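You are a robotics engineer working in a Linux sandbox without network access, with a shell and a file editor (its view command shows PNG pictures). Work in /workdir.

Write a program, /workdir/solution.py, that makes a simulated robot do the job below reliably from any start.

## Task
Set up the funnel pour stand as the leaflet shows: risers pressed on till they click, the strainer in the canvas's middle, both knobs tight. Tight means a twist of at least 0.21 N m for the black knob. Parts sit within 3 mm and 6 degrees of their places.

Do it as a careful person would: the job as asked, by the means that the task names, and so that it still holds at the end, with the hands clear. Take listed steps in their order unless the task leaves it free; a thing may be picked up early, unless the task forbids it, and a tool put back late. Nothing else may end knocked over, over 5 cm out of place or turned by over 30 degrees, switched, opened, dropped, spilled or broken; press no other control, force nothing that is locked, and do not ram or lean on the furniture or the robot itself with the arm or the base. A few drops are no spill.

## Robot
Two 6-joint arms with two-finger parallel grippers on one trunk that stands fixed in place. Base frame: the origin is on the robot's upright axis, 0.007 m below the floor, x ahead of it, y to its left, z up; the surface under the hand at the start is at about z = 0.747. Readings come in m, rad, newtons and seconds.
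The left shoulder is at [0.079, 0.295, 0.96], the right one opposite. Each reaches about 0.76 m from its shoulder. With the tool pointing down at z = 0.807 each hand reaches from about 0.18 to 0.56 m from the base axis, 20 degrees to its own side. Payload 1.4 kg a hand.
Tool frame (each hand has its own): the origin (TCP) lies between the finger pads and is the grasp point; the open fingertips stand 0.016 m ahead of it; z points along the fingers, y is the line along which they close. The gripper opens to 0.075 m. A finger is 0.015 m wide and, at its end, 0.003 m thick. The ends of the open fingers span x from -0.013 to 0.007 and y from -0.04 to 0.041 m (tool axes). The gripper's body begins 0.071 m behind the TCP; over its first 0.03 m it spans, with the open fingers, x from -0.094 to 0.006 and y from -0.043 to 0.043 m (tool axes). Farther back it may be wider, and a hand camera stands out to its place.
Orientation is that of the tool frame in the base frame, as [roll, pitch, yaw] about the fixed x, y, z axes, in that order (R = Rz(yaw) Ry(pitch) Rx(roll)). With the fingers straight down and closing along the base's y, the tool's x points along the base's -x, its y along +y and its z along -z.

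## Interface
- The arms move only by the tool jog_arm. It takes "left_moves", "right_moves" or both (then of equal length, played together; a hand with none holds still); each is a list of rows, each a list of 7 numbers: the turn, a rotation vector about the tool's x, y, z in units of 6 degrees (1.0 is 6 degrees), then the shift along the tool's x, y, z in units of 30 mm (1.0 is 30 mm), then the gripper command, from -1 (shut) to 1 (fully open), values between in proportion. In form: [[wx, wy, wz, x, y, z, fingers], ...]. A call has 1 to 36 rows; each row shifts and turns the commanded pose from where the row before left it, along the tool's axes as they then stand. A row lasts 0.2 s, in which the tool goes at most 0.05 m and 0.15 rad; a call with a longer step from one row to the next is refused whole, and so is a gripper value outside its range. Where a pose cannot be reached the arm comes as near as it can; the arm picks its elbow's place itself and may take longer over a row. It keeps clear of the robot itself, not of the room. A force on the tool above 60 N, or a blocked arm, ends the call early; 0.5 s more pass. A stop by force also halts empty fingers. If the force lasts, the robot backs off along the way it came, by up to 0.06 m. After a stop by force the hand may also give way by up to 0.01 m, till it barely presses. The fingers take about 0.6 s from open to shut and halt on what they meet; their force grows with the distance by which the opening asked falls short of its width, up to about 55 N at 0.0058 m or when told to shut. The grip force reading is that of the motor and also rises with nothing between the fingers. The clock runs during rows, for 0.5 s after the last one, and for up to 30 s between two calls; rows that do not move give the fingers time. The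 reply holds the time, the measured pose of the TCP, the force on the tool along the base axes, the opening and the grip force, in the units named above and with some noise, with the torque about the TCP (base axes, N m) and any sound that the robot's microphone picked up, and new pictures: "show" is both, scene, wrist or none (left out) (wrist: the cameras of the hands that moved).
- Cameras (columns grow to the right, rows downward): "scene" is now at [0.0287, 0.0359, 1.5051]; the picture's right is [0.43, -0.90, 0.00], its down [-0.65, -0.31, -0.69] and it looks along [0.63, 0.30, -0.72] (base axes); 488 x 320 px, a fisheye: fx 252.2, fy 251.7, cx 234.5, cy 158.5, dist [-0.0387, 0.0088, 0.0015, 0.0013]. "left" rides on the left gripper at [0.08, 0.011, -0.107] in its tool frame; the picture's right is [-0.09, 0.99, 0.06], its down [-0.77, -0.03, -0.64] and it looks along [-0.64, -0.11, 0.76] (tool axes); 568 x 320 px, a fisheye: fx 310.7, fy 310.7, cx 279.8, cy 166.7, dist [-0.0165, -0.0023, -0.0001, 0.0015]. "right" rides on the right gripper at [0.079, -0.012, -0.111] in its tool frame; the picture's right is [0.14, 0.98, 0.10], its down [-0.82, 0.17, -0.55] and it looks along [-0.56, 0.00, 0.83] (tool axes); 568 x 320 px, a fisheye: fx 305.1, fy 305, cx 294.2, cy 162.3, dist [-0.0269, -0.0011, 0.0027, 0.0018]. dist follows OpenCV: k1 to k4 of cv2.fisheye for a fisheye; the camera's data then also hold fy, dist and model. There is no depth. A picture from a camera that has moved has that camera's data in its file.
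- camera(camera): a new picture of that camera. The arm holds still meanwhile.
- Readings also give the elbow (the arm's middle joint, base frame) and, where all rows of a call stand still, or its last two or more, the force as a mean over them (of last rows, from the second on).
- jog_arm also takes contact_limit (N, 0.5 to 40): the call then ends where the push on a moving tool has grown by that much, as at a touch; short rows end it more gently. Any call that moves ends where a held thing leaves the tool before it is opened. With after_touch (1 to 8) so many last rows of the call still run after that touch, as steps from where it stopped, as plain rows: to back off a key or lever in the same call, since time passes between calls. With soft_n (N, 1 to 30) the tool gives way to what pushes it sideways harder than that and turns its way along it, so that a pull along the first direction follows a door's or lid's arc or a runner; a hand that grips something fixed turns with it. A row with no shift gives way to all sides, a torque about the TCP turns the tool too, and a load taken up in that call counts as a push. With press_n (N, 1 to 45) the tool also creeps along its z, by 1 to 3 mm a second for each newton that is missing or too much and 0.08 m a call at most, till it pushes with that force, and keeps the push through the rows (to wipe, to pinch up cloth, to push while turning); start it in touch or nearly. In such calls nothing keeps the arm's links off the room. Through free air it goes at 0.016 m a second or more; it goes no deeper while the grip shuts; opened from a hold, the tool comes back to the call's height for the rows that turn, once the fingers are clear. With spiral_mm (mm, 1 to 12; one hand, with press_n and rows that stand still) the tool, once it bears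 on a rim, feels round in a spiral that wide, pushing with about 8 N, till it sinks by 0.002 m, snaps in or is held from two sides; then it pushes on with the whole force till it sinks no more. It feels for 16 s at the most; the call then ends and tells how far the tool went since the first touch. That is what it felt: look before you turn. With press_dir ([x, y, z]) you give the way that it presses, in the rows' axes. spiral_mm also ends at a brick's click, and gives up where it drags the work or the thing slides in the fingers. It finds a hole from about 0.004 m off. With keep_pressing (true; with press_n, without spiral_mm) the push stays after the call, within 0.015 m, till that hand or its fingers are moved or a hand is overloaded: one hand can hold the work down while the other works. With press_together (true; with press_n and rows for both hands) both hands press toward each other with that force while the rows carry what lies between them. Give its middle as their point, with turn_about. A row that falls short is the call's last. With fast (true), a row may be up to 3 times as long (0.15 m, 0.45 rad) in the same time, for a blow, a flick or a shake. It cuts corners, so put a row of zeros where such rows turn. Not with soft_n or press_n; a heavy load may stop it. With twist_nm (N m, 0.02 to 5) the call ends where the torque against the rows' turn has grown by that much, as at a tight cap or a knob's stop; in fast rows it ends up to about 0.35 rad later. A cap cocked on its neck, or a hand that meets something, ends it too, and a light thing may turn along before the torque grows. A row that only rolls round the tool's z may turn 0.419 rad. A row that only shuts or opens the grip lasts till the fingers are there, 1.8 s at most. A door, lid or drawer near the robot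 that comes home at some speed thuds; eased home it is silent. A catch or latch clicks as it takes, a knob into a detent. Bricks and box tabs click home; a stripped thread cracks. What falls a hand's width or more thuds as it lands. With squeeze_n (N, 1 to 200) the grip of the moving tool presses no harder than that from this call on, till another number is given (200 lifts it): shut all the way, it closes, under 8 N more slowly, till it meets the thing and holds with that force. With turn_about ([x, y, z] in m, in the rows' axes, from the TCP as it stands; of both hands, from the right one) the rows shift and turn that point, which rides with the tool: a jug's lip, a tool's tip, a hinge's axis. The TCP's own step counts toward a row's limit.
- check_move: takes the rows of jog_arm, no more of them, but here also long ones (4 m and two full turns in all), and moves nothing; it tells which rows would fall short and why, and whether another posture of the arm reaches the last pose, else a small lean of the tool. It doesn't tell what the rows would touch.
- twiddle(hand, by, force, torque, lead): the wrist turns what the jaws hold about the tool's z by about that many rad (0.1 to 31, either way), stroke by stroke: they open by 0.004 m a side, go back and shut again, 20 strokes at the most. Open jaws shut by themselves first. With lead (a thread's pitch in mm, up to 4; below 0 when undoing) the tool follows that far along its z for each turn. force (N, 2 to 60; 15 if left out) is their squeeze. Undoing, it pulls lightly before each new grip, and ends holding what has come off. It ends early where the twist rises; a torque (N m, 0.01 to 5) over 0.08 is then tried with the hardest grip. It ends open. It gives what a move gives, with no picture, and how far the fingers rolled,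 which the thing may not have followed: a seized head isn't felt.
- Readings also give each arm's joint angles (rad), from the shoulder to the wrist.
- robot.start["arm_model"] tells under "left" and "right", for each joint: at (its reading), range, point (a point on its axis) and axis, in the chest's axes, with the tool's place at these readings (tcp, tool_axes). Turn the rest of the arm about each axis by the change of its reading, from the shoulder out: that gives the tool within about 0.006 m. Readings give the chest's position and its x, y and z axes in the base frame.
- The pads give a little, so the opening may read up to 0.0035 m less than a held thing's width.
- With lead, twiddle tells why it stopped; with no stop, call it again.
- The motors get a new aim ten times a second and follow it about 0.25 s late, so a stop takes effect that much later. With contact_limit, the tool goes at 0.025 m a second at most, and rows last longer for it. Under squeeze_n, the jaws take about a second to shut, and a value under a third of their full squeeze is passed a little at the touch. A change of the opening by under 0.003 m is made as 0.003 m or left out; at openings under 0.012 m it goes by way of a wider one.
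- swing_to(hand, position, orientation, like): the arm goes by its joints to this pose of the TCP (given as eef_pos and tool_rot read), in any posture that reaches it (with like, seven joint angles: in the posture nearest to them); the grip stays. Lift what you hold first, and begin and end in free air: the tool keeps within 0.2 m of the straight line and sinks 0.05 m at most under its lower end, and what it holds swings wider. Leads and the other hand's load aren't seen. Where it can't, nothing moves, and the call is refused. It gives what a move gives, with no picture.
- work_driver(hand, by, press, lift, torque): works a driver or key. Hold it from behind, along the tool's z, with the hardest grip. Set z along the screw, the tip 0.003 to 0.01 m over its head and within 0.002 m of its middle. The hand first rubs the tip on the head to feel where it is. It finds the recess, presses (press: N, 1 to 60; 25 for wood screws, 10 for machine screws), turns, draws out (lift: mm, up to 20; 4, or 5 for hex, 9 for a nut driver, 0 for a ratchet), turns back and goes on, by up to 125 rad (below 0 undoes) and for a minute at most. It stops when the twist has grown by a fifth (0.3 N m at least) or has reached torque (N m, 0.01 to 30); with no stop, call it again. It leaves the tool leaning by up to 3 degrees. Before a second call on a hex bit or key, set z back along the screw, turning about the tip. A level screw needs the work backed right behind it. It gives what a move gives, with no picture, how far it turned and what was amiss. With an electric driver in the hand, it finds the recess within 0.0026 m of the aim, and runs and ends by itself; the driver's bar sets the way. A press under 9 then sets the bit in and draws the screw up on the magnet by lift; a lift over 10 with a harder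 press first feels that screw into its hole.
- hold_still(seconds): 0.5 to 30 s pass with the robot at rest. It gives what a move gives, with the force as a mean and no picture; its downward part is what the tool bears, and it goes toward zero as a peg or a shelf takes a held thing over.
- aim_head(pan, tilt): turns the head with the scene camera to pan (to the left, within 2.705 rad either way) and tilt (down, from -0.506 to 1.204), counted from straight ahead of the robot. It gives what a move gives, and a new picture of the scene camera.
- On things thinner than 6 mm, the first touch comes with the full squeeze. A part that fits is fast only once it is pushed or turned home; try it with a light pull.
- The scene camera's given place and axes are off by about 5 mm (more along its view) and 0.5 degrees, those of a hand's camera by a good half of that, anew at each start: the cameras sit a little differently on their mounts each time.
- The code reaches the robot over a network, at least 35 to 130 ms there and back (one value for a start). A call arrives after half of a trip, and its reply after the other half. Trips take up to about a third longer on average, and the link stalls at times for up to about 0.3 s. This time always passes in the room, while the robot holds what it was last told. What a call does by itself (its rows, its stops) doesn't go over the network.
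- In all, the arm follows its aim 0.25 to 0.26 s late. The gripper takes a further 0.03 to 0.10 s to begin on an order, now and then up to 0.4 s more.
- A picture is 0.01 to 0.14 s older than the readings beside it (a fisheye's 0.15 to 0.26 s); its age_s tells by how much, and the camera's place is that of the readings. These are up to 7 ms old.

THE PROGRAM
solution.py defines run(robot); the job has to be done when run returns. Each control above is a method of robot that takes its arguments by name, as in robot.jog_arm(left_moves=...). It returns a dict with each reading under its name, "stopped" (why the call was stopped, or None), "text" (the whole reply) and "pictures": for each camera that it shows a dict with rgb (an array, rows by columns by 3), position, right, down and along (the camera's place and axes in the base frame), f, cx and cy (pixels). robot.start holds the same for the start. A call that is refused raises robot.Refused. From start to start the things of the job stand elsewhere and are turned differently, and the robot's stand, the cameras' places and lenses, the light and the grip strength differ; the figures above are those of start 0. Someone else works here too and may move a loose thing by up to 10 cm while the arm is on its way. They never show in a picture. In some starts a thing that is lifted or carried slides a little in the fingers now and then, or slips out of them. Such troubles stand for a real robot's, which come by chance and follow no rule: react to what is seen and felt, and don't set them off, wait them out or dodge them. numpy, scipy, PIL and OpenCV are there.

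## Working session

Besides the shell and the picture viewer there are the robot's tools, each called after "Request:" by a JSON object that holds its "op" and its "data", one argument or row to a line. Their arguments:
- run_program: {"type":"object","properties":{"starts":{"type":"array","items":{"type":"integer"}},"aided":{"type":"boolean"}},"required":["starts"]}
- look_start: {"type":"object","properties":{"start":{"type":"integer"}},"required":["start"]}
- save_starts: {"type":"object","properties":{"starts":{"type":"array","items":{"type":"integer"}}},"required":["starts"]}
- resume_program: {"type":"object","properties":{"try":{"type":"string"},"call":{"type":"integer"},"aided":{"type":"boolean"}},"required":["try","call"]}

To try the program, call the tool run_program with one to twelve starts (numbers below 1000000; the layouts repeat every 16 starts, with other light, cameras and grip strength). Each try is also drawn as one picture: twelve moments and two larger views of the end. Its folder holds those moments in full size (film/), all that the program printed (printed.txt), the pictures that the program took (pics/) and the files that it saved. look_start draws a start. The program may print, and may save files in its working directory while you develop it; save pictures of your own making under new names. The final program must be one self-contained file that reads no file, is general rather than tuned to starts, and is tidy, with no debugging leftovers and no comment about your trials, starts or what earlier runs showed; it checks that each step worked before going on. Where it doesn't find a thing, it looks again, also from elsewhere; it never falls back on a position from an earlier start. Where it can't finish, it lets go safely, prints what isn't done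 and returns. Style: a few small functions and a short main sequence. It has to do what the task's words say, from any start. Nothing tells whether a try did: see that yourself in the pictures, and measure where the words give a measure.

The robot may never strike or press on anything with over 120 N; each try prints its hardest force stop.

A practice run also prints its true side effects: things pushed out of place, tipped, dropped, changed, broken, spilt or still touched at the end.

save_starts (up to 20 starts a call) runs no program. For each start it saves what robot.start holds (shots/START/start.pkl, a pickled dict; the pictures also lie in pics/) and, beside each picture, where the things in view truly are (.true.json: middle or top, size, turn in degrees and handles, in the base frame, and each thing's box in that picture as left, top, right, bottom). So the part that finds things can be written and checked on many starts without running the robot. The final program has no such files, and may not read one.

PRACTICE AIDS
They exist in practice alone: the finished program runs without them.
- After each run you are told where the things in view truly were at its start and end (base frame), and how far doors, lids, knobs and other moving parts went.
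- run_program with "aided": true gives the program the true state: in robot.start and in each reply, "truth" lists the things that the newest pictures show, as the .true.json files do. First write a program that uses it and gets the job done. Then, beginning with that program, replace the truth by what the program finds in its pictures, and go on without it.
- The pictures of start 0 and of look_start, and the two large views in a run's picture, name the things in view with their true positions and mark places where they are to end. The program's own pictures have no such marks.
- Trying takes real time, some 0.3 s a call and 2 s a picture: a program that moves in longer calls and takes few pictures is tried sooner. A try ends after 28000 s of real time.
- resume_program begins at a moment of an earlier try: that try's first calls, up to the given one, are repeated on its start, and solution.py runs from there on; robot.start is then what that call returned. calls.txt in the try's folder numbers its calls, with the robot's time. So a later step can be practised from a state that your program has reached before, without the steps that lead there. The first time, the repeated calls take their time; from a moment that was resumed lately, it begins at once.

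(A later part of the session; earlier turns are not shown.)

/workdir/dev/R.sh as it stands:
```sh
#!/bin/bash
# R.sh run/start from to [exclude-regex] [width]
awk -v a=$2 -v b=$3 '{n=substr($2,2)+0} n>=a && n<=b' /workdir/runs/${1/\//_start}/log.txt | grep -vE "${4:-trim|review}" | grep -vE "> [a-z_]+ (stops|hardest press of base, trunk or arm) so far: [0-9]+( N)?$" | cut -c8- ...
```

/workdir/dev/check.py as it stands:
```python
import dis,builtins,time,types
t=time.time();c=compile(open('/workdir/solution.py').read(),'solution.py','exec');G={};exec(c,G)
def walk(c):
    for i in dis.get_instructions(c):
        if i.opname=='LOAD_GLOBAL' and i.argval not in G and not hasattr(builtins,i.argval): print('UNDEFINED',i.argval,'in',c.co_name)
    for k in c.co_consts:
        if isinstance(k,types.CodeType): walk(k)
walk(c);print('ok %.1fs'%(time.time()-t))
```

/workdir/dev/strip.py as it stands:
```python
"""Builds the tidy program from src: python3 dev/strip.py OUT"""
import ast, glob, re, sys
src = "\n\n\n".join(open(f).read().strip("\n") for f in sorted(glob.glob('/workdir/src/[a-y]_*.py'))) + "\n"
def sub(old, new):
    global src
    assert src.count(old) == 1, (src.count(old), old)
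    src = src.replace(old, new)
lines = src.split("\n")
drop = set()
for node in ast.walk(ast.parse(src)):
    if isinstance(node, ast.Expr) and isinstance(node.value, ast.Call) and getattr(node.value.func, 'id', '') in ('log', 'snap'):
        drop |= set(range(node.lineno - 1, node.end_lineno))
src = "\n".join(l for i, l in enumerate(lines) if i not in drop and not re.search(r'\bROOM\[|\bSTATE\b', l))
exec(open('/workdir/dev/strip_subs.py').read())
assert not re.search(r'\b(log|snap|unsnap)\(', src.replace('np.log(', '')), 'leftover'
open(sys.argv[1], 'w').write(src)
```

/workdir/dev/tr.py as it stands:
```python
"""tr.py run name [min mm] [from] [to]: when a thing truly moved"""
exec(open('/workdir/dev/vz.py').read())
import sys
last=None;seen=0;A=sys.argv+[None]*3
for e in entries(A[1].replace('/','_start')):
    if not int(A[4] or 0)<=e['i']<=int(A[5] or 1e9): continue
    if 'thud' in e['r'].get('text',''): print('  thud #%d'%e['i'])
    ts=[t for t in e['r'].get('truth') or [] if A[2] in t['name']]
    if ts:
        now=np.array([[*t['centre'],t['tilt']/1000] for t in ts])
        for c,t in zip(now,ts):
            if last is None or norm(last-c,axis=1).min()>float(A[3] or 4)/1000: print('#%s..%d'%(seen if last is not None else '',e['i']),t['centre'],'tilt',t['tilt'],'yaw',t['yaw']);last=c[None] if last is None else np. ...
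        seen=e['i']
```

```bash
cd /workdir && echo "--151"; bash dev/R.sh 075/151 1170 1330 "trim|cross|review|stand" 210 | grep -E "plan|rake|locate|SETB|gripp|refit" | cut -c1-190 | head -36; python3 dev/tr.py 075/151 "black knob" 8 | head -12; echo "--138"; grep -E "survey knob|locate knob|hunt knob" runs/075_start138/log.txt | head -14 | cut -c1-130; bash dev/R.sh 075/138 1536 1600 "trim|cross|review" 170 | head -20;  python3 dev/tr.py 075/138 "black knob" 15 | head -14; echo "--153"; python3 dev/tr.py 075/153 "white funnel" 5 | head
```

```text
--151
#1199 locate knob 0.648 (([-0.7, 2.1, -0.4]), ([-0., 0., 1.]))
#1199 rake 6.131 0 [0.9 -0.1 -0.5] [-0.3 -0.9 -0.3] [-0.1 1.6 0.6 -0. 1.5 -1.2]
#1203 refit knob 0.562 [0.7 0.7 2.9 -2.7 -1. 15.9]
#1221 raked TRUE [385.1 94.3 0. ] tilt 0 yaw -69 ERR [5.7 0.8 6.5]
#1224 locate knob 0.621 (([-2.4, 2.9, -2.8]), ([-0., 0., 1.]))
#1224 plan knob take [16.5 inf] put [8.4 3.1] total inf spot 0 arm 0 grip 0 inf [0.9 0.2 -0.4] [0.5 0.8 -0.4] [0.5 0.1 0.9]
#1224 SETBACK knob no hand can bring the knob to its place
#1232 locate knob 0.649 (([-1.8, -3.6, -0. ]), ([-0., 0., 1.]))
#1232 plan knob take [20.9 inf] put [8.4 3.2] total inf spot 0 arm 0 grip 0 inf [0.9 0.2 -0.4] [0.5 0.8 -0.4] [0.5 0.1 0.9]
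#1232 SETBACK knob no hand can bring the knob to its place
#1240 locate knob 0.624 (([-0.4, -0.5, 0.1]), ([-0., 0., 1.]))
#1240 plan knob take [25.4 inf] put [8.4 3.2] total inf spot 0 arm 0 grip 0 inf [0.9 0.1 -0.4] [0.5 0.8 -0.4] [0.5 0.1 0.9]
#1240 SETBACK knob no hand can bring the knob to its place
#1248 locate knob 0.638 (([0.1, -0.4, 0. ]), ([-0., 0., 1.]))
#1251 locate knob 0.628 (([1.7, 3.9, 0.3]), ([-0., 0., 1.]))
#1251 plan knob take [12.4 inf] put [8.4 3.2] total inf spot 0 arm 0 grip 0 inf [0.9 0.1 -0.4] [0.5 0.8 -0.4] [0.5 0.1 0.9]
#1251 SETBACK knob no hand can bring the knob to its place
#1259 locate knob 0.638 (([-1.6, -3.5, -0.4]), ([-0., 0., 1.]))
#1259 plan knob take [33.7 inf] put [8.4 3.2] total inf spot 0 arm 0 grip 0 inf [0.9 0.1 -0.4] [0.5 0.8 -0.4] [0.5 0.1 0.9]
#1259 SETBACK knob no hand can bring the knob to its place
#1267 locate knob 0.636 (([0.2, -0.6, 0. ]), ([-0., 0., 1.]))
#1267 plan knob take [34.9 inf] put [8.4 3.2] total inf spot 0 arm 0 grip 0 inf [0.9 0.1 -0.4] [0.5 0.8 -0.4] [0.5 0.1 0.9]
#1267 SETBACK knob no hand can bring the knob to its place
#1275 locate knob 0.633 (([-0. , 1.7, 0.1]), ([-0., 0., 1.]))
#1278 locate knob 0.640 (([0.9, 0. , 0.2]), ([-0., 0., 1.]))
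#1278 plan knob take [11.7 inf] put [8.4 3.2] total inf spot 0 arm 0 grip 0 inf [0.9 0.1 -0.4] [0.5 0.8 -0.4] [0.5 0.1 0.9]
#1278 SETBACK knob no hand can bring the knob to its place
#1286 locate knob 0.632 (([-1.1, -1.2, -0.2]), ([-0., 0., 1.]))
#1286 rake 1.095 0 [0.7 -0.1 -0.7] [-0.2 -1. -0.1] [-0.1 1.4 0.7 0.2 1.6 -1.4]
#1289 refit knob 0.630 [2.2 4.2 2.9 -1. -1.7 -11.1]
#1302 raked TRUE [364.5 51.4 0. ] tilt 0 yaw -60 ERR [9.9 9.5 3.4]
#1305 locate knob 0.603 (([-13.4, 3.3, -3.3]), ([-0., 0., 1.]))
#1305 plan knob take [18.5 inf] put [8.4 3.2] total 28.540 spot 1 arm 0 grip 16 18.492 [0.5 -0.2 -0.8] [0.4 0.4 -0.8] [0.4 0.1 0.8]
#1308 refit knob 0.656 [0.8 0.1 1.1 -2. -2. -3.4]
#1311 refit knob 0.651 [0.1 -0.1 -0.1 -1.7 -0.4 -2.2]
#..1 [0.762, -0.432, 0.748] tilt 0 yaw -148.0
#0..1 [0.426, -0.336, 0.748] tilt 0 yaw -18.0
#1126..1127 [0.427, -0.336, 0.789] tilt 1 yaw -18.0
#1128..1129 [0.583, -0.182, 0.922] tilt 0 yaw 10.0
#1134..1135 [0.584, -0.183, 0.905] tilt 0 yaw 10.0
#1141..1142 [0.584, -0.184, 0.897] tilt 0 yaw 10.0
#1209..1210 [0.762, -0.432, 0.749] tilt 10 yaw -147.0
#1219..1220 [0.726, -0.421, 0.748] tilt 0 yaw -148.0
#1298..1299 [0.721, -0.42, 0.749] tilt 8 yaw -144.0
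#1299..1300 [0.718, -0.42, 0.751] tilt 26 yaw -141.0
#1300..1301 [0.68, -0.409, 0.748] tilt 0 yaw -139.0
#1331..1332 [0.67, -0.413, 0.759] tilt 2 yaw -136.0
--138
  12.4 #6 survey knob 0.366 [ 0.8 -0.3  0.7] [-0.  0.  1.]
  12.4 #6 survey knob 0.300 [ 0.6 -0.4  0.7] [-0.  0.  1.]
 212.3 #80 locate knob 0.563 (array([-10.7,  15. ,   0. ]), array([0., 0., 1.]))
2475.8 #1372 locate knob 0.515 (array([-2.9, -0.2, -0. ]), array([0., 0., 1.]))
2501.2 #1386 locate knob 0.411 (array([16.8,  0.4,  1.2]), array([-0., -0.,  1.]))
2505.3 #1389 locate knob 0.642 (array([5. , 1.8, 0. ]), array([0., 0., 1.]))
2575.3 #1434 locate knob 0.574 (array([-0.1,  0.6,  1.5]), array([-0., -0.,  1.]))
2760.2 #1538 locate knob 0.642 (array([3. , 2.2, 0. ]), array([0., 0., 1.]))
2795.0 #1558 locate knob 0.649 (array([-6.6, 12. , -0.4]), array([-0.,  0.,  1.]))
2883.0 #1607 locate knob 0.635 (array([ 3.6, -0.8, -9. ]), array([-0.,  0.,  1.]))
2927.9 #1634 locate knob 0.580 (array([-21.3,   6.9,   0.8]), array([-0.,  0.,  1.]))
2989.2 #1671 locate knob 0.206 (array([37.6, 13.5, -1.6]), array([-0.,  0.,  1.]))
2996.1 #1674 locate knob 0.258 (array([ 9.7, 34.5, -1.2]), array([ 0., -0.,  1.]))
3001.4 #1677 hunt knob [0.3 0.  0.7] 0.256 [ 0.2 -0.1  0.7]
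#1538 locate knob 0.642 (([3. , 2.2, 0. ]), ([0., 0., 1.]))
#1538 rake 9.967 0 [0.9 -0.1 -0.4] [-0.3 -0.9 -0.3] [0.2 1.6 0.6 -0.1 1.9 -1.1]
#1541 refit knob 0.566 [2.6 -0.4 0.4 -2.9 1.1 10.7]
#1555 raked TRUE [316.9 109.6 0. ] tilt 0 yaw -109 ERR [18.7 -6.9 4.8]
#1558 locate knob 0.649 (([-6.6, 12. , -0.4]), ([-0., 0., 1.]))
#1558 plan knob take [9.5 inf] put [15.1 0.8] total 21.124 spot 8 arm 0 grip 16 9.547 [0.7 0.1 -0.7] [0.7 -0.1 -0.7] [0.4 0.1 0.8]
#1561 refit knob 0.600 [3. 2.4 -1.3 -0.6 -2. 31.4]
#1564 refit knob 0.563 [0. 0.1 -1. -0.9 -0.9 -4.4]
#1572 table 0.203 -2.087
#1581 at grasp [1.9 0.9 -0.6 -15.1 15.3 6.6]
#1582 gripped 0.033 0.030
#1584 hold 0.325 [-4.3 -0. -2. 7.1 62.4 -8.6]
#1584 plan knob take [0. inf] put [15.1 0.8] total inf spot 0 arm 0 grip 0 inf [0.8 0.3 -0.5] [0.5 0.8 -0.4] [0.5 0.2 0.9]
#1584 SETBACK knob no hand can bring the knob to its place
#1587 TIGHT 15.339 (3, 0, ([0. , -0.1]), '0.029 18/53 apart 0.090 berth 0.061')
#1589 stand 0.505 0.504 [-3.7 -4.5 3.9 -3.9 -3.1 -16. ] False
#1590 hold 0.324 [-0.1 -0.1 -0.3 3.5 16.1 -4.5]
#1590 plan knob take [0. inf] put [15.3 0.8] total inf spot 0 arm 0 grip 0 inf [0.1 -0.3 -1. ] [0.5 0.8 -0.4] [0.5 0.2 0.9]
#1590 SETBACK knob no hand can bring the knob to its place
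#1591 TIGHT 14.851 (0, 5, ([0. , -0.1]), '0.029 47/58 apart 0.090 berth 0.046')
#..1 [0.533, -0.382, 0.754] tilt 0 yaw -92.0
#4..5 [0.775, -0.248, 0.754] tilt 0 yaw 174.0
#1414..1415 [0.534, -0.382, 0.79] tilt 1 yaw -92.0
#1416..1417 [0.42, -0.013, 0.815] tilt 4 yaw 22.0
#1419..1420 [0.418, -0.02, 0.77] tilt 1 yaw 22.0
#1424..1425 [0.419, -0.021, 0.754] tilt 1 yaw 22.0
#1450..1451 [0.423, -0.017, 0.795] tilt 1 yaw 21.0
#1452..1453 [0.583, -0.075, 0.933] tilt 0 yaw 104.0
#1458..1459 [0.584, -0.079, 0.914] tilt 0 yaw 104.0
#1553..1554 [0.737, -0.239, 0.754] tilt 0 yaw 176.0
#1582..1583 [0.733, -0.235, 0.782] tilt 8 yaw -169.0
#1585..1586 [0.733, -0.235, 0.824] tilt 8 yaw -169.0
#1586..1587 [0.168, -0.532, 0.98] tilt 46 yaw 89.0
#1593..1594 [0.741, -0.236, 0.768] tilt 8 yaw -168.0
--153
#..1 [0.509, -0.437, 0.778] tilt 0 yaw 74.0
#191..192 [0.514, -0.437, 0.779] tilt 9 yaw 75.0
#195..196 [0.515, -0.425, 0.777] tilt 24 yaw 74.0
#196..197 [0.519, -0.463, 0.759] tilt 69 yaw 31.0
#344..345 [0.521, -0.46, 0.765] tilt 80 yaw 21.0
#345..346 [0.52, -0.456, 0.768] tilt 90 yaw 8.0
#349..350 [0.52, -0.446, 0.779] tilt 112 yaw -7.0
#350..351 [0.517, -0.449, 0.78] tilt 117 yaw -6.0
#352..353 [0.541, -0.531, 0.633] tilt 88 yaw 56.0
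  thud #354
```

```bash
cd /workdir && cp /tmp/final_v2.py /tmp/final_v2_keep.py && python3 dev/strip.py solution.py && python3 dev/check.py; wc -l solution.py src/*.py; ls
```

```text
ok 1.6s
  1794 solution.py
   195 src/a_geom.py
   229 src/b_view.py
   163 src/c_models.py
   278 src/d_arm.py
   272 src/e_bench.py
    97 src/f_plan.py
   238 src/g_hands.py
   278 src/h_steps.py
   103 src/i_main.py
  3647 total
dev
pics
runs
shots
solution.py
src
start0
```

```bash
cd /workdir && bash dev/R.sh 075/138 1535 1690 | cut -c1-220 | head -150
```

```text
#1535 DONE knob TRUE [124.7 -0.2 148. ] tilt 0 yaw -125 ERR [0.3 0.2 -3.5]
#1535 SNAP knob
#1538 locate knob 0.642 (([3. , 2.2, 0. ]), ([0., 0., 1.]))
#1538 rake 9.967 0 [0.9 -0.1 -0.4] [-0.3 -0.9 -0.3] [0.2 1.6 0.6 -0.1 1.9 -1.1]
#1541 refit knob 0.566 [2.6 -0.4 0.4 -2.9 1.1 10.7]
#1555 raked TRUE [316.9 109.6 0. ] tilt 0 yaw -109 ERR [18.7 -6.9 4.8]
#1558 locate knob 0.649 (([-6.6, 12. , -0.4]), ([-0., 0., 1.]))
#1558 plan knob take [9.5 inf] put [15.1 0.8] total 21.124 spot 8 arm 0 grip 16 9.547 [0.7 0.1 -0.7] [0.7 -0.1 -0.7] [0.4 0.1 0.8]
#1561 refit knob 0.600 [3. 2.4 -1.3 -0.6 -2. 31.4]
#1564 refit knob 0.563 [0. 0.1 -1. -0.9 -0.9 -4.4]
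#1572 table 0.203 -2.087
#1581 at grasp [1.9 0.9 -0.6 -15.1 15.3 6.6]
#1582 gripped 0.033 0.030
#1584 hold 0.325 [-4.3 -0. -2. 7.1 62.4 -8.6]
#1584 plan knob take [0. inf] put [15.1 0.8] total inf spot 0 arm 0 grip 0 inf [0.8 0.3 -0.5] [0.5 0.8 -0.4] [0.5 0.2 0.9]
#1584 SETBACK knob no hand can bring the knob to its place
#1587 TIGHT 15.339 (3, 0, ([0. , -0.1]), '0.029 18/53 apart 0.090 berth 0.061')
#1589 stand 0.505 0.504 [-3.7 -4.5 3.9 -3.9 -3.1 -16. ] False
#1590 hold 0.324 [-0.1 -0.1 -0.3 3.5 16.1 -4.5]
#1590 plan knob take [0. inf] put [15.3 0.8] total inf spot 0 arm 0 grip 0 inf [0.1 -0.3 -1. ] [0.5 0.8 -0.4] [0.5 0.2 0.9]
#1590 SETBACK knob no hand can bring the knob to its place
#1591 TIGHT 14.851 (0, 5, ([0. , -0.1]), '0.029 47/58 apart 0.090 berth 0.046')
#1593 hold 0.331 [0. -0. 0.3 6.6 14.7 -7.1]
#1604 stand 0.506 0.506 [-3.6 -4.4 3.8 -3.8 -3.3 -14.8] False
#1607 locate knob 0.635 (([3.6, -0.8, -9. ]), ([-0., 0., 1.]))
#1607 rake -1.802 0 [0.8 -0.1 -0.6] [-0.1 -1. -0. ] [0.2 1.4 0.8 -0.1 1.9 -1.4]
#1610 refit knob 0.628 [1.5 -0.9 -0. -1.5 -0.5 11.3]
#1631 raked TRUE [304.8 65.2 0. ] tilt 0 yaw -88 ERR [15.9 11.3 -0. ]
#1634 locate knob 0.580 (([-21.3, 6.9, 0.8]), ([-0., 0., 1.]))
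#1634 plan knob take [3.2 inf] put [15.3 0.8] total 10.900 spot 11 arm 0 grip 4 3.172 [0.6 -0.1 -0.8] [0.4 0.4 -0.8] [0.4 -0. 0.8]
#1637 refit knob 0.622 [0.1 -1.9 -3.5 -1.5 -0.4 28.3]
#1640 refit knob 0.596 [0.5 2.4 -0.2 -1.8 -1.2 15.7]
#1648 table 0.703 -2.283
#1652 at grasp [1.3 0.4 1.1 8.6 10.3 -6. ]
#1653 gripped 0.029 0.029
#1655 hold 0.461 [-1.1 0.3 0.9 3.4 -1.2 -2.9]
#1655 plan knob take [0. inf] put [15.3 0.8] total 7.458 spot 8 arm 0 grip 16 0.000 [0.6 -0.1 -0.8] [0.6 0. -0.8] [0.4 0.1 0.8]
#1658 hold 0.486 [-0.6 0.2 0.5 0.8 -23.7 -1. ]
#1671 locate knob 0.206 (([37.6, 13.5, -1.6]), ([-0., 0., 1.]))
#1674 locate knob 0.258 (([9.7, 34.5, -1.2]), ([0., -0., 1.]))
#1677 hunt knob [0.3 0. 0.7] 0.256 [0.2 -0.1 0.7]
#1680 hunt knob [0.6 0. 0.7] 0.121 [0.7 0.2 0.7]
#1683 hunt knob [0.3 -0.2 0.7] 0.249 [0.3 -0.2 0.7]
#1686 hunt knob [0.3 0.3 0.7] 0.241 [0.2 0.2 0.7]
#1689 hunt knob [0.6 -0.2 0.7] 0.157 [0.7 -0. 0.7]
```

```bash
cd /workdir && cat src/f_plan.py src/g_hands.py src/i_main.py
```

```text
# ---------------------------------------------------------------- choosing how to hold and pass a part

BACK, LIFT = 0.04, 0.04
PASS_COST = 6.0
PINCHES = np.concatenate([spin(Z, yaw * DEG) @ grips([(0, 0, 4)], np.arange(-60, 61, 2.5), depth, (0, -15, 15))
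                          for yaw in range(0, 360, 10) for depth in (11, 14)])
RAKES = np.array([spin(Z, yaw * DEG) @ spin(Y, tilt * DEG) @ DOWN @ spin(Z, roll * DEG) @ shift(-0.016 * Z)
                  for yaw in range(-16, 17, 4) for tilt in range(-70, -20, 2) for roll in range(-90, 91, 10)])
SIGHT_LINE = np.linspace((0.06, 0, -0.11), (0.016, 0, -0.022), 5)  # from the camera to a part, as the hand comes near


def handholds(arm, thing, pose, turns, grips, upright=2.0, sways=()):
    """For each grip on a thing at a pose: the lowest cost over the thing's turns, and that tool pose."""
    tools = pose @ turns[:, None] @ grips
    cost = upright * (1 + tools[..., 2, 2]) + 8 * tools[..., 2, 1] ** 2 + 40 * (1 - turns[:, None, 2, 2])
    cost[(tools[..., 2, 2] > 0.01) | (tools[..., 2, :] @ [-0.04, 0, -0.08, 1] < arm.bench.table + 0.03)] = np.inf
    opening = np.broadcast_to(np.minimum(thing.kind.width(grips) + thing.kind.spare, OPEN), cost.shape)
    swayed = [pose @ (turns @ sway)[:, None] @ grips for sway in sways]
    for moved in tools, tools @ shift(-BACK * Z), shift(LIFT * Z) @ tools, *swayed:
        fine = np.isfinite(cost)
        cost[fine] += arm.effort(moved[fine], opening[fine], thing) * (1 if moved is tools else 0.4)
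    fine = np.isfinite(cost)
    cost[fine] += (6 + 3 * arm.bench.setbacks) * (distance(arm.bench.cover(thing), apply(tools[fine], SIGHT_LINE), 0.01).min(axis=1) < 5 * MM)
    return cost.min(axis=0), tools[cost.argmin(axis=0), np.arange(len(grips))]


def blindness(kind, grips):
    """A cost for grips with which the hand's camera doesn't look down on the upright part's foot."""
    x, _, z = (apply(inv(grips), kind.foot[None])[:, 0] - [0.08, 0, -0.11]).T
    aside = np.maximum(abs(np.arctan2(-x, z) - 35 * DEG) - 15 * DEG, 0)
    flat = np.maximum(np.arccos(grips[:, 2, :3] @ [0.57, 0, -0.82]) - 42 * DEG, 0)
    return np.where(aside < 12 * DEG, 50 * aside ** 2 + 25 * flat ** 3, np.inf)


def awkwardness(bench, thing):
    if thing.pose is None:
        return np.inf
    return min(handholds(arm, thing, thing.pose, thing.kind.spins, thing.kind.grips)[0].min() for arm in bench.arms)


def pinches(bench, thing):
    """The handiest of all fingertip grips on a thing, for when no proper grip reaches it."""
    places = apply(thing.pose, np.outer([0.012, 0.065, 0.115], Z)) if thing.kind is POST else [thing.centre]
    tips = np.concatenate([inv(thing.pose) @ shift(place) @ PINCHES for place in places])
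    tips = tips[thing.kind.width(tips) < thing.kind.width(tips).min() + 0.012]
    cost = np.minimum(*(handholds(arm, thing, thing.pose, UPRIGHT[None], tips)[0] for arm in bench.arms))
    return tips[np.argsort(cost)[:min(5, (cost < 35).sum())]]


def free_spots(bench, thing):
    """Resting poses for a thing on clear parts of the table, well apart."""
    shape, spots = thing.kind.shape, np.insert(bench.top, 2, bench.table + 0.01, axis=1)
    worth = distance(bench.obstacles(thing), spots, shape.radius + 0.05) - 0.1 * abs(spots[:, 0] - 0.4) - 0.03 * abs(spots[:, 1])
    ways = [spin(Z, yaw * DEG) @ rest for rest in thing.kind.steady for yaw in range(0, 30 if rest is UPRIGHT else 360, 30)]
    poses = []
    for _ in range(12):
        spot = spots[worth.argmax()] - 0.01 * Z
        worth[norm(spots - spot, axis=1) < 0.07] = -np.inf
        poses += [shift(spot) @ way for way in ways]
    poses = np.reshape(poses, (-1, 4, 4))
    return poses[distance(bench.obstacles(thing), apply(poses, shape.points[::5]), 0.02).min(axis=1) > 0.016]


def plan(bench, thing, goal):
    """The first leg of the easiest way to the goal: arm, grip, the tool's pose for it, the thing's next pose and whether that is the goal."""
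    def both(poses, turns, **options):
        found = [handholds(arm, thing, pose, turns, grips, **options) for pose in poses for arm in bench.arms]
        return [np.reshape(x, (len(poses), 2, *x[0].shape)) for x in zip(*found)]

    kind, holder = thing.kind, bench.holder
    extra = [inv(holder.hold)] if holder else pinches(bench, thing) if thing.badly_held else []
    off_trestle = kind is BRIDGE and thing.pose[2, 3] < bench.table + 7 * MM
    grips = np.array([*(shift(3.5 * MM * off_trestle * Z) @ kind.grips), *extra])
    (take,), (grasps,) = both(thing.pose[None], kind.spins)
    take += bench.setbacks * np.random.default_rng(bench.setbacks).random(take.shape)  # a retry takes another grip
    if holder:
        take[:], take[bench.arms.index(holder), norm((grips - grips[-1]) * [1, 1, 1, 15], axis=(1, 2)) < 0.07] = np.inf, 0
    put, tools = both(goal[None], kind.spins, upright=60.0 if kind is RISER else 2.0, sways=kind.sways)
    put += blindness(kind, grips)
    if thing.badly_held and len(kind.steady):
        put[..., len(kind.grips):] = np.inf
    spots = free_spots(bench, thing)
    if (take + put).min() > take.min() + put.min() + PASS_COST and len(spots):
        retake, (drop, drop_tools) = both(spots, kind.spins)[0], both(spots, kind.drops)
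        retake[..., len(kind.grips):] = np.inf
        tools = np.concatenate([tools, drop_tools])
        for _ in range(3):
            onward = (retake + put.min(axis=0)).min(axis=(1, 2), keepdims=True)
            put = np.concatenate([put[:1], drop + onward + PASS_COST])
    spot, arm, grip = np.unravel_index((take + put).argmin(), put.shape)
    log("plan", thing.name, "take", take.min(axis=1), "put", put[0].min(axis=1), "total", (take + put).min(), "spot", spot, "arm", arm, "grip", grip,
        take[arm, grip], grasps[arm, grip][:3, 2], tools[spot, arm, grip][:3, 2], tools[spot, arm, grip][:3, 3])
    if not np.isfinite((take + put).min()):
        raise Trouble("no hand can bring the %s to its place" % thing.name)
    return bench.arms[arm], grips[grip], grasps[arm, grip], tools[spot, arm, grip] @ inv(grips[grip]), spot == 0


# ---------------------------------------------------------------- taking, carrying and letting go

TOO_LOW, TOO_WIDE = 8 * MM, 15 * MM  # a part that sinks so far below its seat, or so far beside it, has missed it
STANDING = [0.01, 0.01, 0.004, 0.008, 0.008, 0.03]  # how far the stand may differ from where it was last seen


def refit(arm, thing, reach):
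    def behind_cover(sink):
        view.others = [(shape, shift(-sink * Z) @ pose) for shape, pose in arm.bench.cover(thing)]
        return track(view, thing.kind.shape, thing.pose, RESTING, reach)

    view = arm.look()
    pose, score = behind_cover(0)
    if score < FOUND:  # what stands in front may hide less than it is thought to
        pose, score = best_of([(pose, score), behind_cover(0.016)])
    log("refit", thing.name, score, gap(thing.pose, pose) * 1000)
    if score < FOUND - 0.025 * min(arm.bench.setbacks + (reach < 20), 3):
        raise Trouble("the %s isn't where it was seen" % thing.name)
    thing.pose = stud_first(view, thing, pose)
    if thing.pose is not pose:
        raise Trouble("the post lies the other way round")
    return view


def feel_table(arm, thing, approach, view):
    """Touches the table beside a thing, and moves the thing's pose along the line of sight onto that level."""
    shape = thing.kind.shape
    arm.touch(thing.pose @ approach, 0.02)
    rise = finger_outline(arm.opening).bottom(arm.tool) - shape.bottom(thing.pose)
    log("table", rise * 1000, (finger_outline(arm.opening).bottom(arm.tool) - arm.bench.table) * 1000)
    sight = view.pose[:3, 3] - thing.centre
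    thing.pose = fit([view], shape, shift(rise * sight / sight[2]) @ thing.pose, np.multiply(RESTING, [1, 1, 0.1, 0.5, 0.5, 1]))[0]


def pick(arm, thing, grip, grasp):
    """Closes in on a thing by sight, grips it and lifts it."""
    kind, bottom = thing.kind, thing.kind.shape.bottom(thing.pose)
    thing.pose, thing.perched = nearest(thing.pose @ kind.turns, grasp @ inv(grip)), False
    approach, arm.opening = inv(thing.pose) @ grasp, min(kind.width(grip) + kind.spare, OPEN)
    arm.bench.use(arm).travel(arm.joints(grasp @ shift(-BACK * Z)), thing)
    for reach, steps in (40, (0.034, 0.028)), (12, (0.018, 0.01)):
        view = refit(arm, thing, reach)
        for back in steps:
            arm.move(thing.pose @ approach @ shift(-back * Z))
    if finger_outline(arm.opening).bottom(grasp) - 7 * MM < bottom < arm.bench.table + 0.01 and grasp[2, 0] > -0.65 and kind is not BRIDGE:
        feel_table(arm, thing, approach, view)
    arm.settle(thing.pose @ approach)
    miss = gap(UPRIGHT, inv(arm.tool) @ thing.pose @ approach)
    log("at grasp", miss * 1000)
    if norm(miss[:3]) > 0.016:
        raise Trouble("the hand doesn't get to the %s" % thing.name)
    arm.grip(0, kind.squeeze)
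    log("gripped", kind.width(grip), arm.width)
    if not (0.01 if thing.badly_held else kind.width(grip) - 0.007) < arm.width < kind.width(grip) + kind.spare - 0.009:
        raise Trouble("the fingers missed the %s" % thing.name)
    arm.held, arm.hold = thing, nudged(UPRIGHT, miss * [1, 0, 1, 0, 1, 0]) @ inv(grip)
    thing.origin = arm.tool @ arm.hold
    arm.move(shift(LIFT * Z) @ thing.pose @ approach)


def rake(bench, thing):
    """Draws a thing that no grip reaches nearer, with the shut fingertips laid over its far edge."""
    def drawn(tools):
        tips = tools @ shift(0.016 * Z)
        tips[..., :3, :3] = turn(0.15 * np.cross(Z, out))[:3, :3] @ tips[..., :3, :3]
        return shift(-0.045 * out) @ tips @ shift(-0.016 * Z)

    arm, half = bench.arms[int(thing.centre[1] > 0)], thing.kind.shape.half
    out = arm.outward(thing.centre)
    reaches = np.concatenate([frame(out, np.cross(Z, out), Z, k * half[0] * out + 0.8 * half[2] * Z) @ RAKES for k in (1.5, 1.1, 0.5)])
    tools = shift(thing.centre) @ reaches
    stops = tools, shift(0.03 * Z) @ tools, drawn(tools), shift(LIFT * Z) @ drawn(tools)
    cost = np.repeat([0, 5, 15], len(RAKES)) + 5 * tools[:, 2, 2] + sum(arm.effort(T, 0, thing) for T in stops)
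    best = reaches[cost.argmin()]
    log("rake", cost.min(), cost.argmin() // len(RAKES), best[:3, 2], best[:3, 0], arm.joints(shift(thing.centre) @ best))
    if not np.isfinite(cost.min()):
        raise Trouble("no hand reaches the %s" % thing.name)
    arm.opening = 0.03
    bench.use(arm).travel(arm.joints(shift(thing.centre + 0.03 * Z) @ best), thing)
    refit(arm, thing, 40)
    arm.grip(0, 10)
    arm.settle(shift(thing.centre + 0.012 * Z) @ best, 2 * NEAR)
    arm.touch(shift(thing.centre) @ best, half[2])
    arm.move(drawn(arm.tool), 0.006)
    arm.move(shift(LIFT * Z) @ arm.tool)
    thing.pose = shift(-0.035 * out) @ thing.pose
    log("raked", rel(thing))


def let_go(arm):
    """Takes the load off the arm, opens a little and draws back."""
    arm.push(arm.q)
    thing, arm.held = arm.held, None
    thing.pose = arm.tool @ arm.hold
    arm.grip(arm.width + 0.014)
    arm.move(arm.tool @ shift(-BACK * Z))


def set_down(arm, pose):
    arm.bench.use(arm).travel(arm.joints(shift(LIFT * Z) @ pose @ inv(arm.hold)))
    arm.look()
    arm.move(shift(0.012 * Z) @ pose @ inv(arm.hold))
    arm.touch(pose @ inv(arm.hold), 0.02)
    let_go(arm)


def find_stand(bench, view, wide):
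    """The pan's pose in a hand's picture, going by all that is placed on it, and a score."""
    last, view.others = bench.pan.pose, bench.cover(*bench.placed)
    level = shift(*last[:2, 3], bench.table if wide else last[2, 3]) @ heading(last)
    pose, score = track(view, bench.stand(), level, STANDING, 12, (0.014 * wide, 0.014 * wide, 0, 0, 0, 0))
    log("anchor", score, gap(level, pose) * 1000)
    return pose, score


def watch(arm):
    """Brings the other hand's camera to where it sees the held part across the holding hand's line of sight."""
    def penalty(sights):
        alongside, swivel_hidden = (sights @ own) ** 4, np.maximum(0.55 - abs(sights @ arm.tool[:3, 1]), 0) ** 2
        return 8 * alongside * (thing.kind is not CANVAS) + 25 * swivel_hidden * (thing.kind is POST)

    thing, helper, view = arm.held, arm.other, arm.other.view
    shape, foot = thing.kind.shape, apply(thing.pose, thing.kind.foot)
    own = unit(foot - apply(arm.tool, arm.mount[:3, 3]))
    q, cost = helper.outlooks(thing.centre - 0.02 * Z, 0.24 + 0.5 * shape.radius, 0.7, penalty)
    apart = clearance(helper.balls(q, OPEN), arm.body, 0.1).min(axis=1) > 0.06 + 0.015 * (arm.bench.setbacks % 2)
    q, cost = np.vstack([q[apart][:80], helper.parked]), np.r_[cost[apart][:80], 100]
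    points = apply(thing.pose, shape.points[::1 + len(shape.points) // 40])
    for i, tool in enumerate(helper.frames(q)[2]):
        view.pose, view.blockers, view.others = tool @ helper.mount, hand_blockers(tool, OPEN) + arm.body, arm.bench.cover(thing)
        cost[i] += 8 * np.average(~view.shows(points), weights=1 / (0.03 + norm(points - foot, axis=1)))
    log("watch", len(q), cost.argmin(), cost.min(), cost[0], unit(foot - apply(helper.frames(q[cost.argmin()])[2], helper.mount[:3, 3])) @ arm.tool[:3, 1])
    helper.opening = OPEN
    helper.travel(q[min(np.argsort(cost)[:8], key=lambda i: cost[i] + 3 * helper.way_to(q[i])[0])])


def swivelled(hold, angle):
    return shift(0.01 * Z) @ spin(Y, angle) @ shift(-0.01 * Z) @ hold


def find_held(arm, view, swivel):
    """The pose and score of the held part in the other hand's picture; it may have swivelled in the fingers by so many degrees."""
    view.others = arm.bench.cover(arm.held)
    slack = (np.kron(np.eye(2), arm.tool[:3, :3]) * [0.005, 0.005, 0.005, 0.012, 0.03, 0.012]).T
    fits = [(*track(view, arm.held.kind.shape, arm.tool @ swivelled(arm.hold, degrees * DEG), slack, 14), degrees)
            for degrees in range(-swivel, swivel + 1, 3)]
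    return best_of((pose, score - 0.003 * min(abs(degrees), 9)) for pose, score, degrees in fits)


def sight(arm, wide=False):
    """Finds how the held part stands to the stand. One camera leaves the depth open, so both hands' lines of sight are crossed.

    Tells whether the other hand saw the part."""
    def cross_in(view, pan, part, doubt):
        place, eye = apply(inv(pan), np.array([apply(part, kind.foot), view.pose[:3, 3]]))
        places.append(place)
        weights.append(inv(np.eye(3) + 50 * np.outer(unit(place - eye), unit(place - eye)) + pan[:3, :3].T @ doubt @ pan[:3, :3]))
        foot = np.linalg.solve(sum(weights), sum(w @ p for w, p in zip(weights, places)))
        bench.move(bench.pan, shift(apply(arm.tool @ arm.hold, kind.foot)) @ bearing @ shift(-foot))
        log("   cross", place * 1000, unit(place - eye), (foot - place) @ weights[-1] @ (foot - place) * 1e6, rel(arm.held))

    bench, kind, axes, places, weights = arm.bench, arm.held.kind, arm.tool[:3, :3], [], []
    view = arm.other.look()
    pan, found = find_stand(bench, view, wide)
    part, score = find_held(arm, view, kind.swivel)
    if score < FOUND < found:
        swung = find_held(arm, view, 5 * kind.swivel)
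        part, score = swung if swung[1] > SURE else (part, score)
    log("side", score, gap(arm.hold, inv(arm.tool) @ part) * 1000)
    if min(found, score) > FOUND:
        arm.hold = swivelled(arm.hold, rotvec(heading(pan) @ inv(pan) @ part @ inv(arm.held.pose)) @ axes[:, 1])
        bearing = heading(arm.tool @ arm.hold @ inv(part) @ pan)
        cross_in(view, pan, part, 0 * axes)
    crossed, slip = bool(places), gap(arm.hold, inv(arm.tool) @ part) * [1, 0, 1, 0, 0, 0]
    view = arm.look(nudged(arm.hold, slip)) if crossed and norm(slip) > 0.01 else arm.look()
    pan, found = find_stand(bench, view, wide and not crossed)
    if found > FOUND:
        bearing = bearing if crossed else heading(pan)
        cross_in(view, pan, arm.held.pose, (kind is CANVAS) * axes * [30, 0, 30] @ axes.T)
    if not places:
        raise Trouble("the stand isn't where it was seen")
    return crossed


def over(arm, seat, height=0.0):
    """The tool's pose that has the held part at a height over a seat on the stand."""
    return arm.bench.pan.pose @ shift(height * Z) @ seat @ inv(arm.hold)


def off_seat(arm, seat):
    foot = shift(arm.held.kind.foot)
    return gap(seat @ foot, inv(arm.bench.pan.pose) @ arm.tool @ arm.hold @ foot)


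def line_up(arm, seat, height):
    """Brings the held part to a height over its seat, steering by sight."""
    arm.travel(arm.joints(over(arm, seat, height + 0.015)))
    watch(arm)
    for attempt in range(5):
        sight(arm, attempt == 0)
        miss = off_seat(arm, seat)
        log("line", miss * 1000)
        if attempt and norm(miss[:2]) < 0.002 + attempt * MM and miss[2] < height + 0.008:
            return
        arm.settle(over(arm, seat, height), NEAR * [1.5, 1.5, 2, 0.7, 0.7, 1])
    raise Trouble("the %s doesn't get over its place" % arm.held.name)


def tap(arm, seat, offset=(0, 0, 0)):
    """Lowers the held part toward its seat. Returns the height at which it bears."""
    arm.touch(shift(offset) @ over(arm, seat), TOO_LOW)
    log("felt", np.multiply(offset, 1000), off_seat(arm, seat) * 1000, rel(arm.held))
    return off_seat(arm, seat)[2]


def is_seated(bench, thing, seat):
    """Looks whether a part that was let go sits in its place; if it sits close by, notes where."""
    seat = nearest(seat @ thing.kind.turns, inv(bench.pan.pose) @ thing.pose)
    shape, thing.pose, thing.placed = thing.kind.detail, bench.pan.pose @ seat, False
    for choice in range(3):
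        view = bench.look_at(thing.centre, 0.18 + 0.7 * shape.radius, choice)
        pan, found = find_stand(bench, view, True)
        if found < FOUND:
            continue
        bench.move(bench.pan, pan)
        view.others, place = bench.cover(thing), pan @ seat
        exact = fit([view], shape, place, [0.4 * MM] * 3 + [0.003] * 3, widths=(2, 1.3))[1]
        pose, score = track(view, shape, place, [0.01, 0.01, 0.002, 0.02, 0.02, 0.002 if thing.kind.sides == ROUND else 0.1], 20)
        worst = norm(apply(pose, shape.corners) - apply(place, shape.corners), axis=1).max()
        log("check", thing.name, exact, score, worst * 1000, gap(place, pose) * 1000, rel(thing))
        if score > FOUND and (norm(gap(place, pose)[:2]) > 1.8 * MM if thing.kind is STRAINER else worst > 6 * MM and score > exact + 0.1):
            thing.pose, thing.perched = pose, True
            return False
        if score > FOUND:
            return True
    return False


# ---------------------------------------------------------------- the job

def bring(bench, thing, seat):
    """Gets a thing into a hand that can take it to its seat. Returns that arm and the seat, turned to suit it."""
    for passes in range(7):
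        if not bench.holder:
            if not (thing.perched or locate(bench, thing, sure=FOUND if passes else SURE)):
                raise Trouble("the %s isn't to be found" % thing.name)
            thing.badly_held = awkwardness(bench, thing) > 20
            if thing.centre[0] > 0.45 and awkwardness(bench, thing) > 45 and not len(pinches(bench, thing)):
                rake(bench, thing)
                continue
            arm, grip, grasp, _, _ = plan(bench, thing, bench.pan.pose @ seat)
            pick(arm, thing, grip, grasp)
        bench.holder.look()
        arm, _, _, pose, last = plan(bench, thing, bench.pan.pose @ seat)
        if last:
            snap(bench, "holding " + thing.name)
            return arm, inv(bench.pan.pose) @ pose
        set_down(arm, pose)
    raise Trouble("no good hold on the %s" % thing.name)


def recover(bench, put_back):
    """After a setback: gets the hands clear and finds the stand anew."""
    for arm in bench.arms:
        if not arm.away:
            arm.relax()
            if arm.held and (arm.opening or arm.width < 0.008):
                arm.held.pose, arm.held = arm.tool @ arm.hold, None
            if not (arm.held or arm.opening):
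                arm.grip(arm.width + 0.014)
            arm.move(shift(0.03 * Z) @ arm.tool if arm.held else arm.tool @ shift(-BACK * Z))
    if bench.holder and put_back:
        set_down(bench.holder, bench.holder.held.origin)
    survey_stand(bench)


def choose(bench, name, troublesome):
    """The handiest loose part of that name. One that has given trouble is found again and, if there is another, left for later."""
    if troublesome:
        locate(bench, troublesome)
    return min((t for t in bench.named(name) if not t.placed), key=lambda t: (t is troublesome, awkwardness(bench, t)))


def install(bench, name, seat, fasten):
    """Puts a part of that name on a seat, and starts over after each setback."""
    thing = bench.holder and bench.holder.held
    for bench.setbacks in range(8):
        try:
            if bench.setbacks and not thing.perched:
                recover(bench, bench.setbacks % 2 == 0 and thing.kind is not CANVAS)
            if not (bench.setbacks % 3 or bench.holder or thing and thing.perched):
                thing = choose(bench, name, thing)
            arm, turned = bring(bench, thing, seat)
            bench.clicked = False
            fasten(arm, turned)
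            let_go(arm)
            if thing.kind is KNOB or thing.kind is RISER and bench.clicked or is_seated(bench, thing, seat):
                if thing.kind is RISER and not bench.clicked:
                    bench.doubts.append("a riser stands on its peg, but didn't click")
                thing.pose, thing.placed = nearest(bench.pan.pose @ seat @ thing.kind.turns, thing.pose), True
                log("DONE", name, rel(thing))
                snap(bench, name)
                return
        except (Trouble, bench.robot.Refused) as trouble:
            log("SETBACK", name, trouble)
    raise Trouble("the %s isn't in its place" % name)


def finish_knobs(bench):
    for bench.setbacks in range(5):
        with suppress(Trouble, bench.robot.Refused):
            if bench.setbacks:
                log("SETBACK", "first knob")
                recover(bench, False)
            if bench.loose_knob:
                tighten_first_knob(bench)
            return
    raise Trouble("a knob isn't tight")


def run(robot):
    bench = unsnap(robot) if robot.start["clock"] > 5 else Bench(robot)
    STATE["bench"] = bench
    try:
        if not bench.pan.placed:
            take_stock(bench)
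            snap(bench, "calibrated")
        for name, places, fasten in STEPS:
            for place in sorted(np.multiply(places, MM), key=lambda place: -apply(bench.pan.pose, place)[0]):
                if not any(t.placed and norm(apply(bench.pan.pose, place) - t.pose[:3, 3]) < 0.01 for t in bench.named(name)):
                    install(bench, name, shift(place), fasten)
            finish_knobs(bench)
        print("Not finished: %s." % "; ".join(bench.doubts) if bench.doubts else "The stand is set up.")
    except (Failure, robot.Refused, ValueError) as failure:
        print("Not finished: %s. Not in place: %s." % (failure, ", ".join(t.name for t in bench.things if t.kind.grips is not None and not t.placed)))
        with suppress(Failure, robot.Refused):
            recover(bench, True)
    with suppress(Failure, robot.Refused):
        bench.use(None)
```

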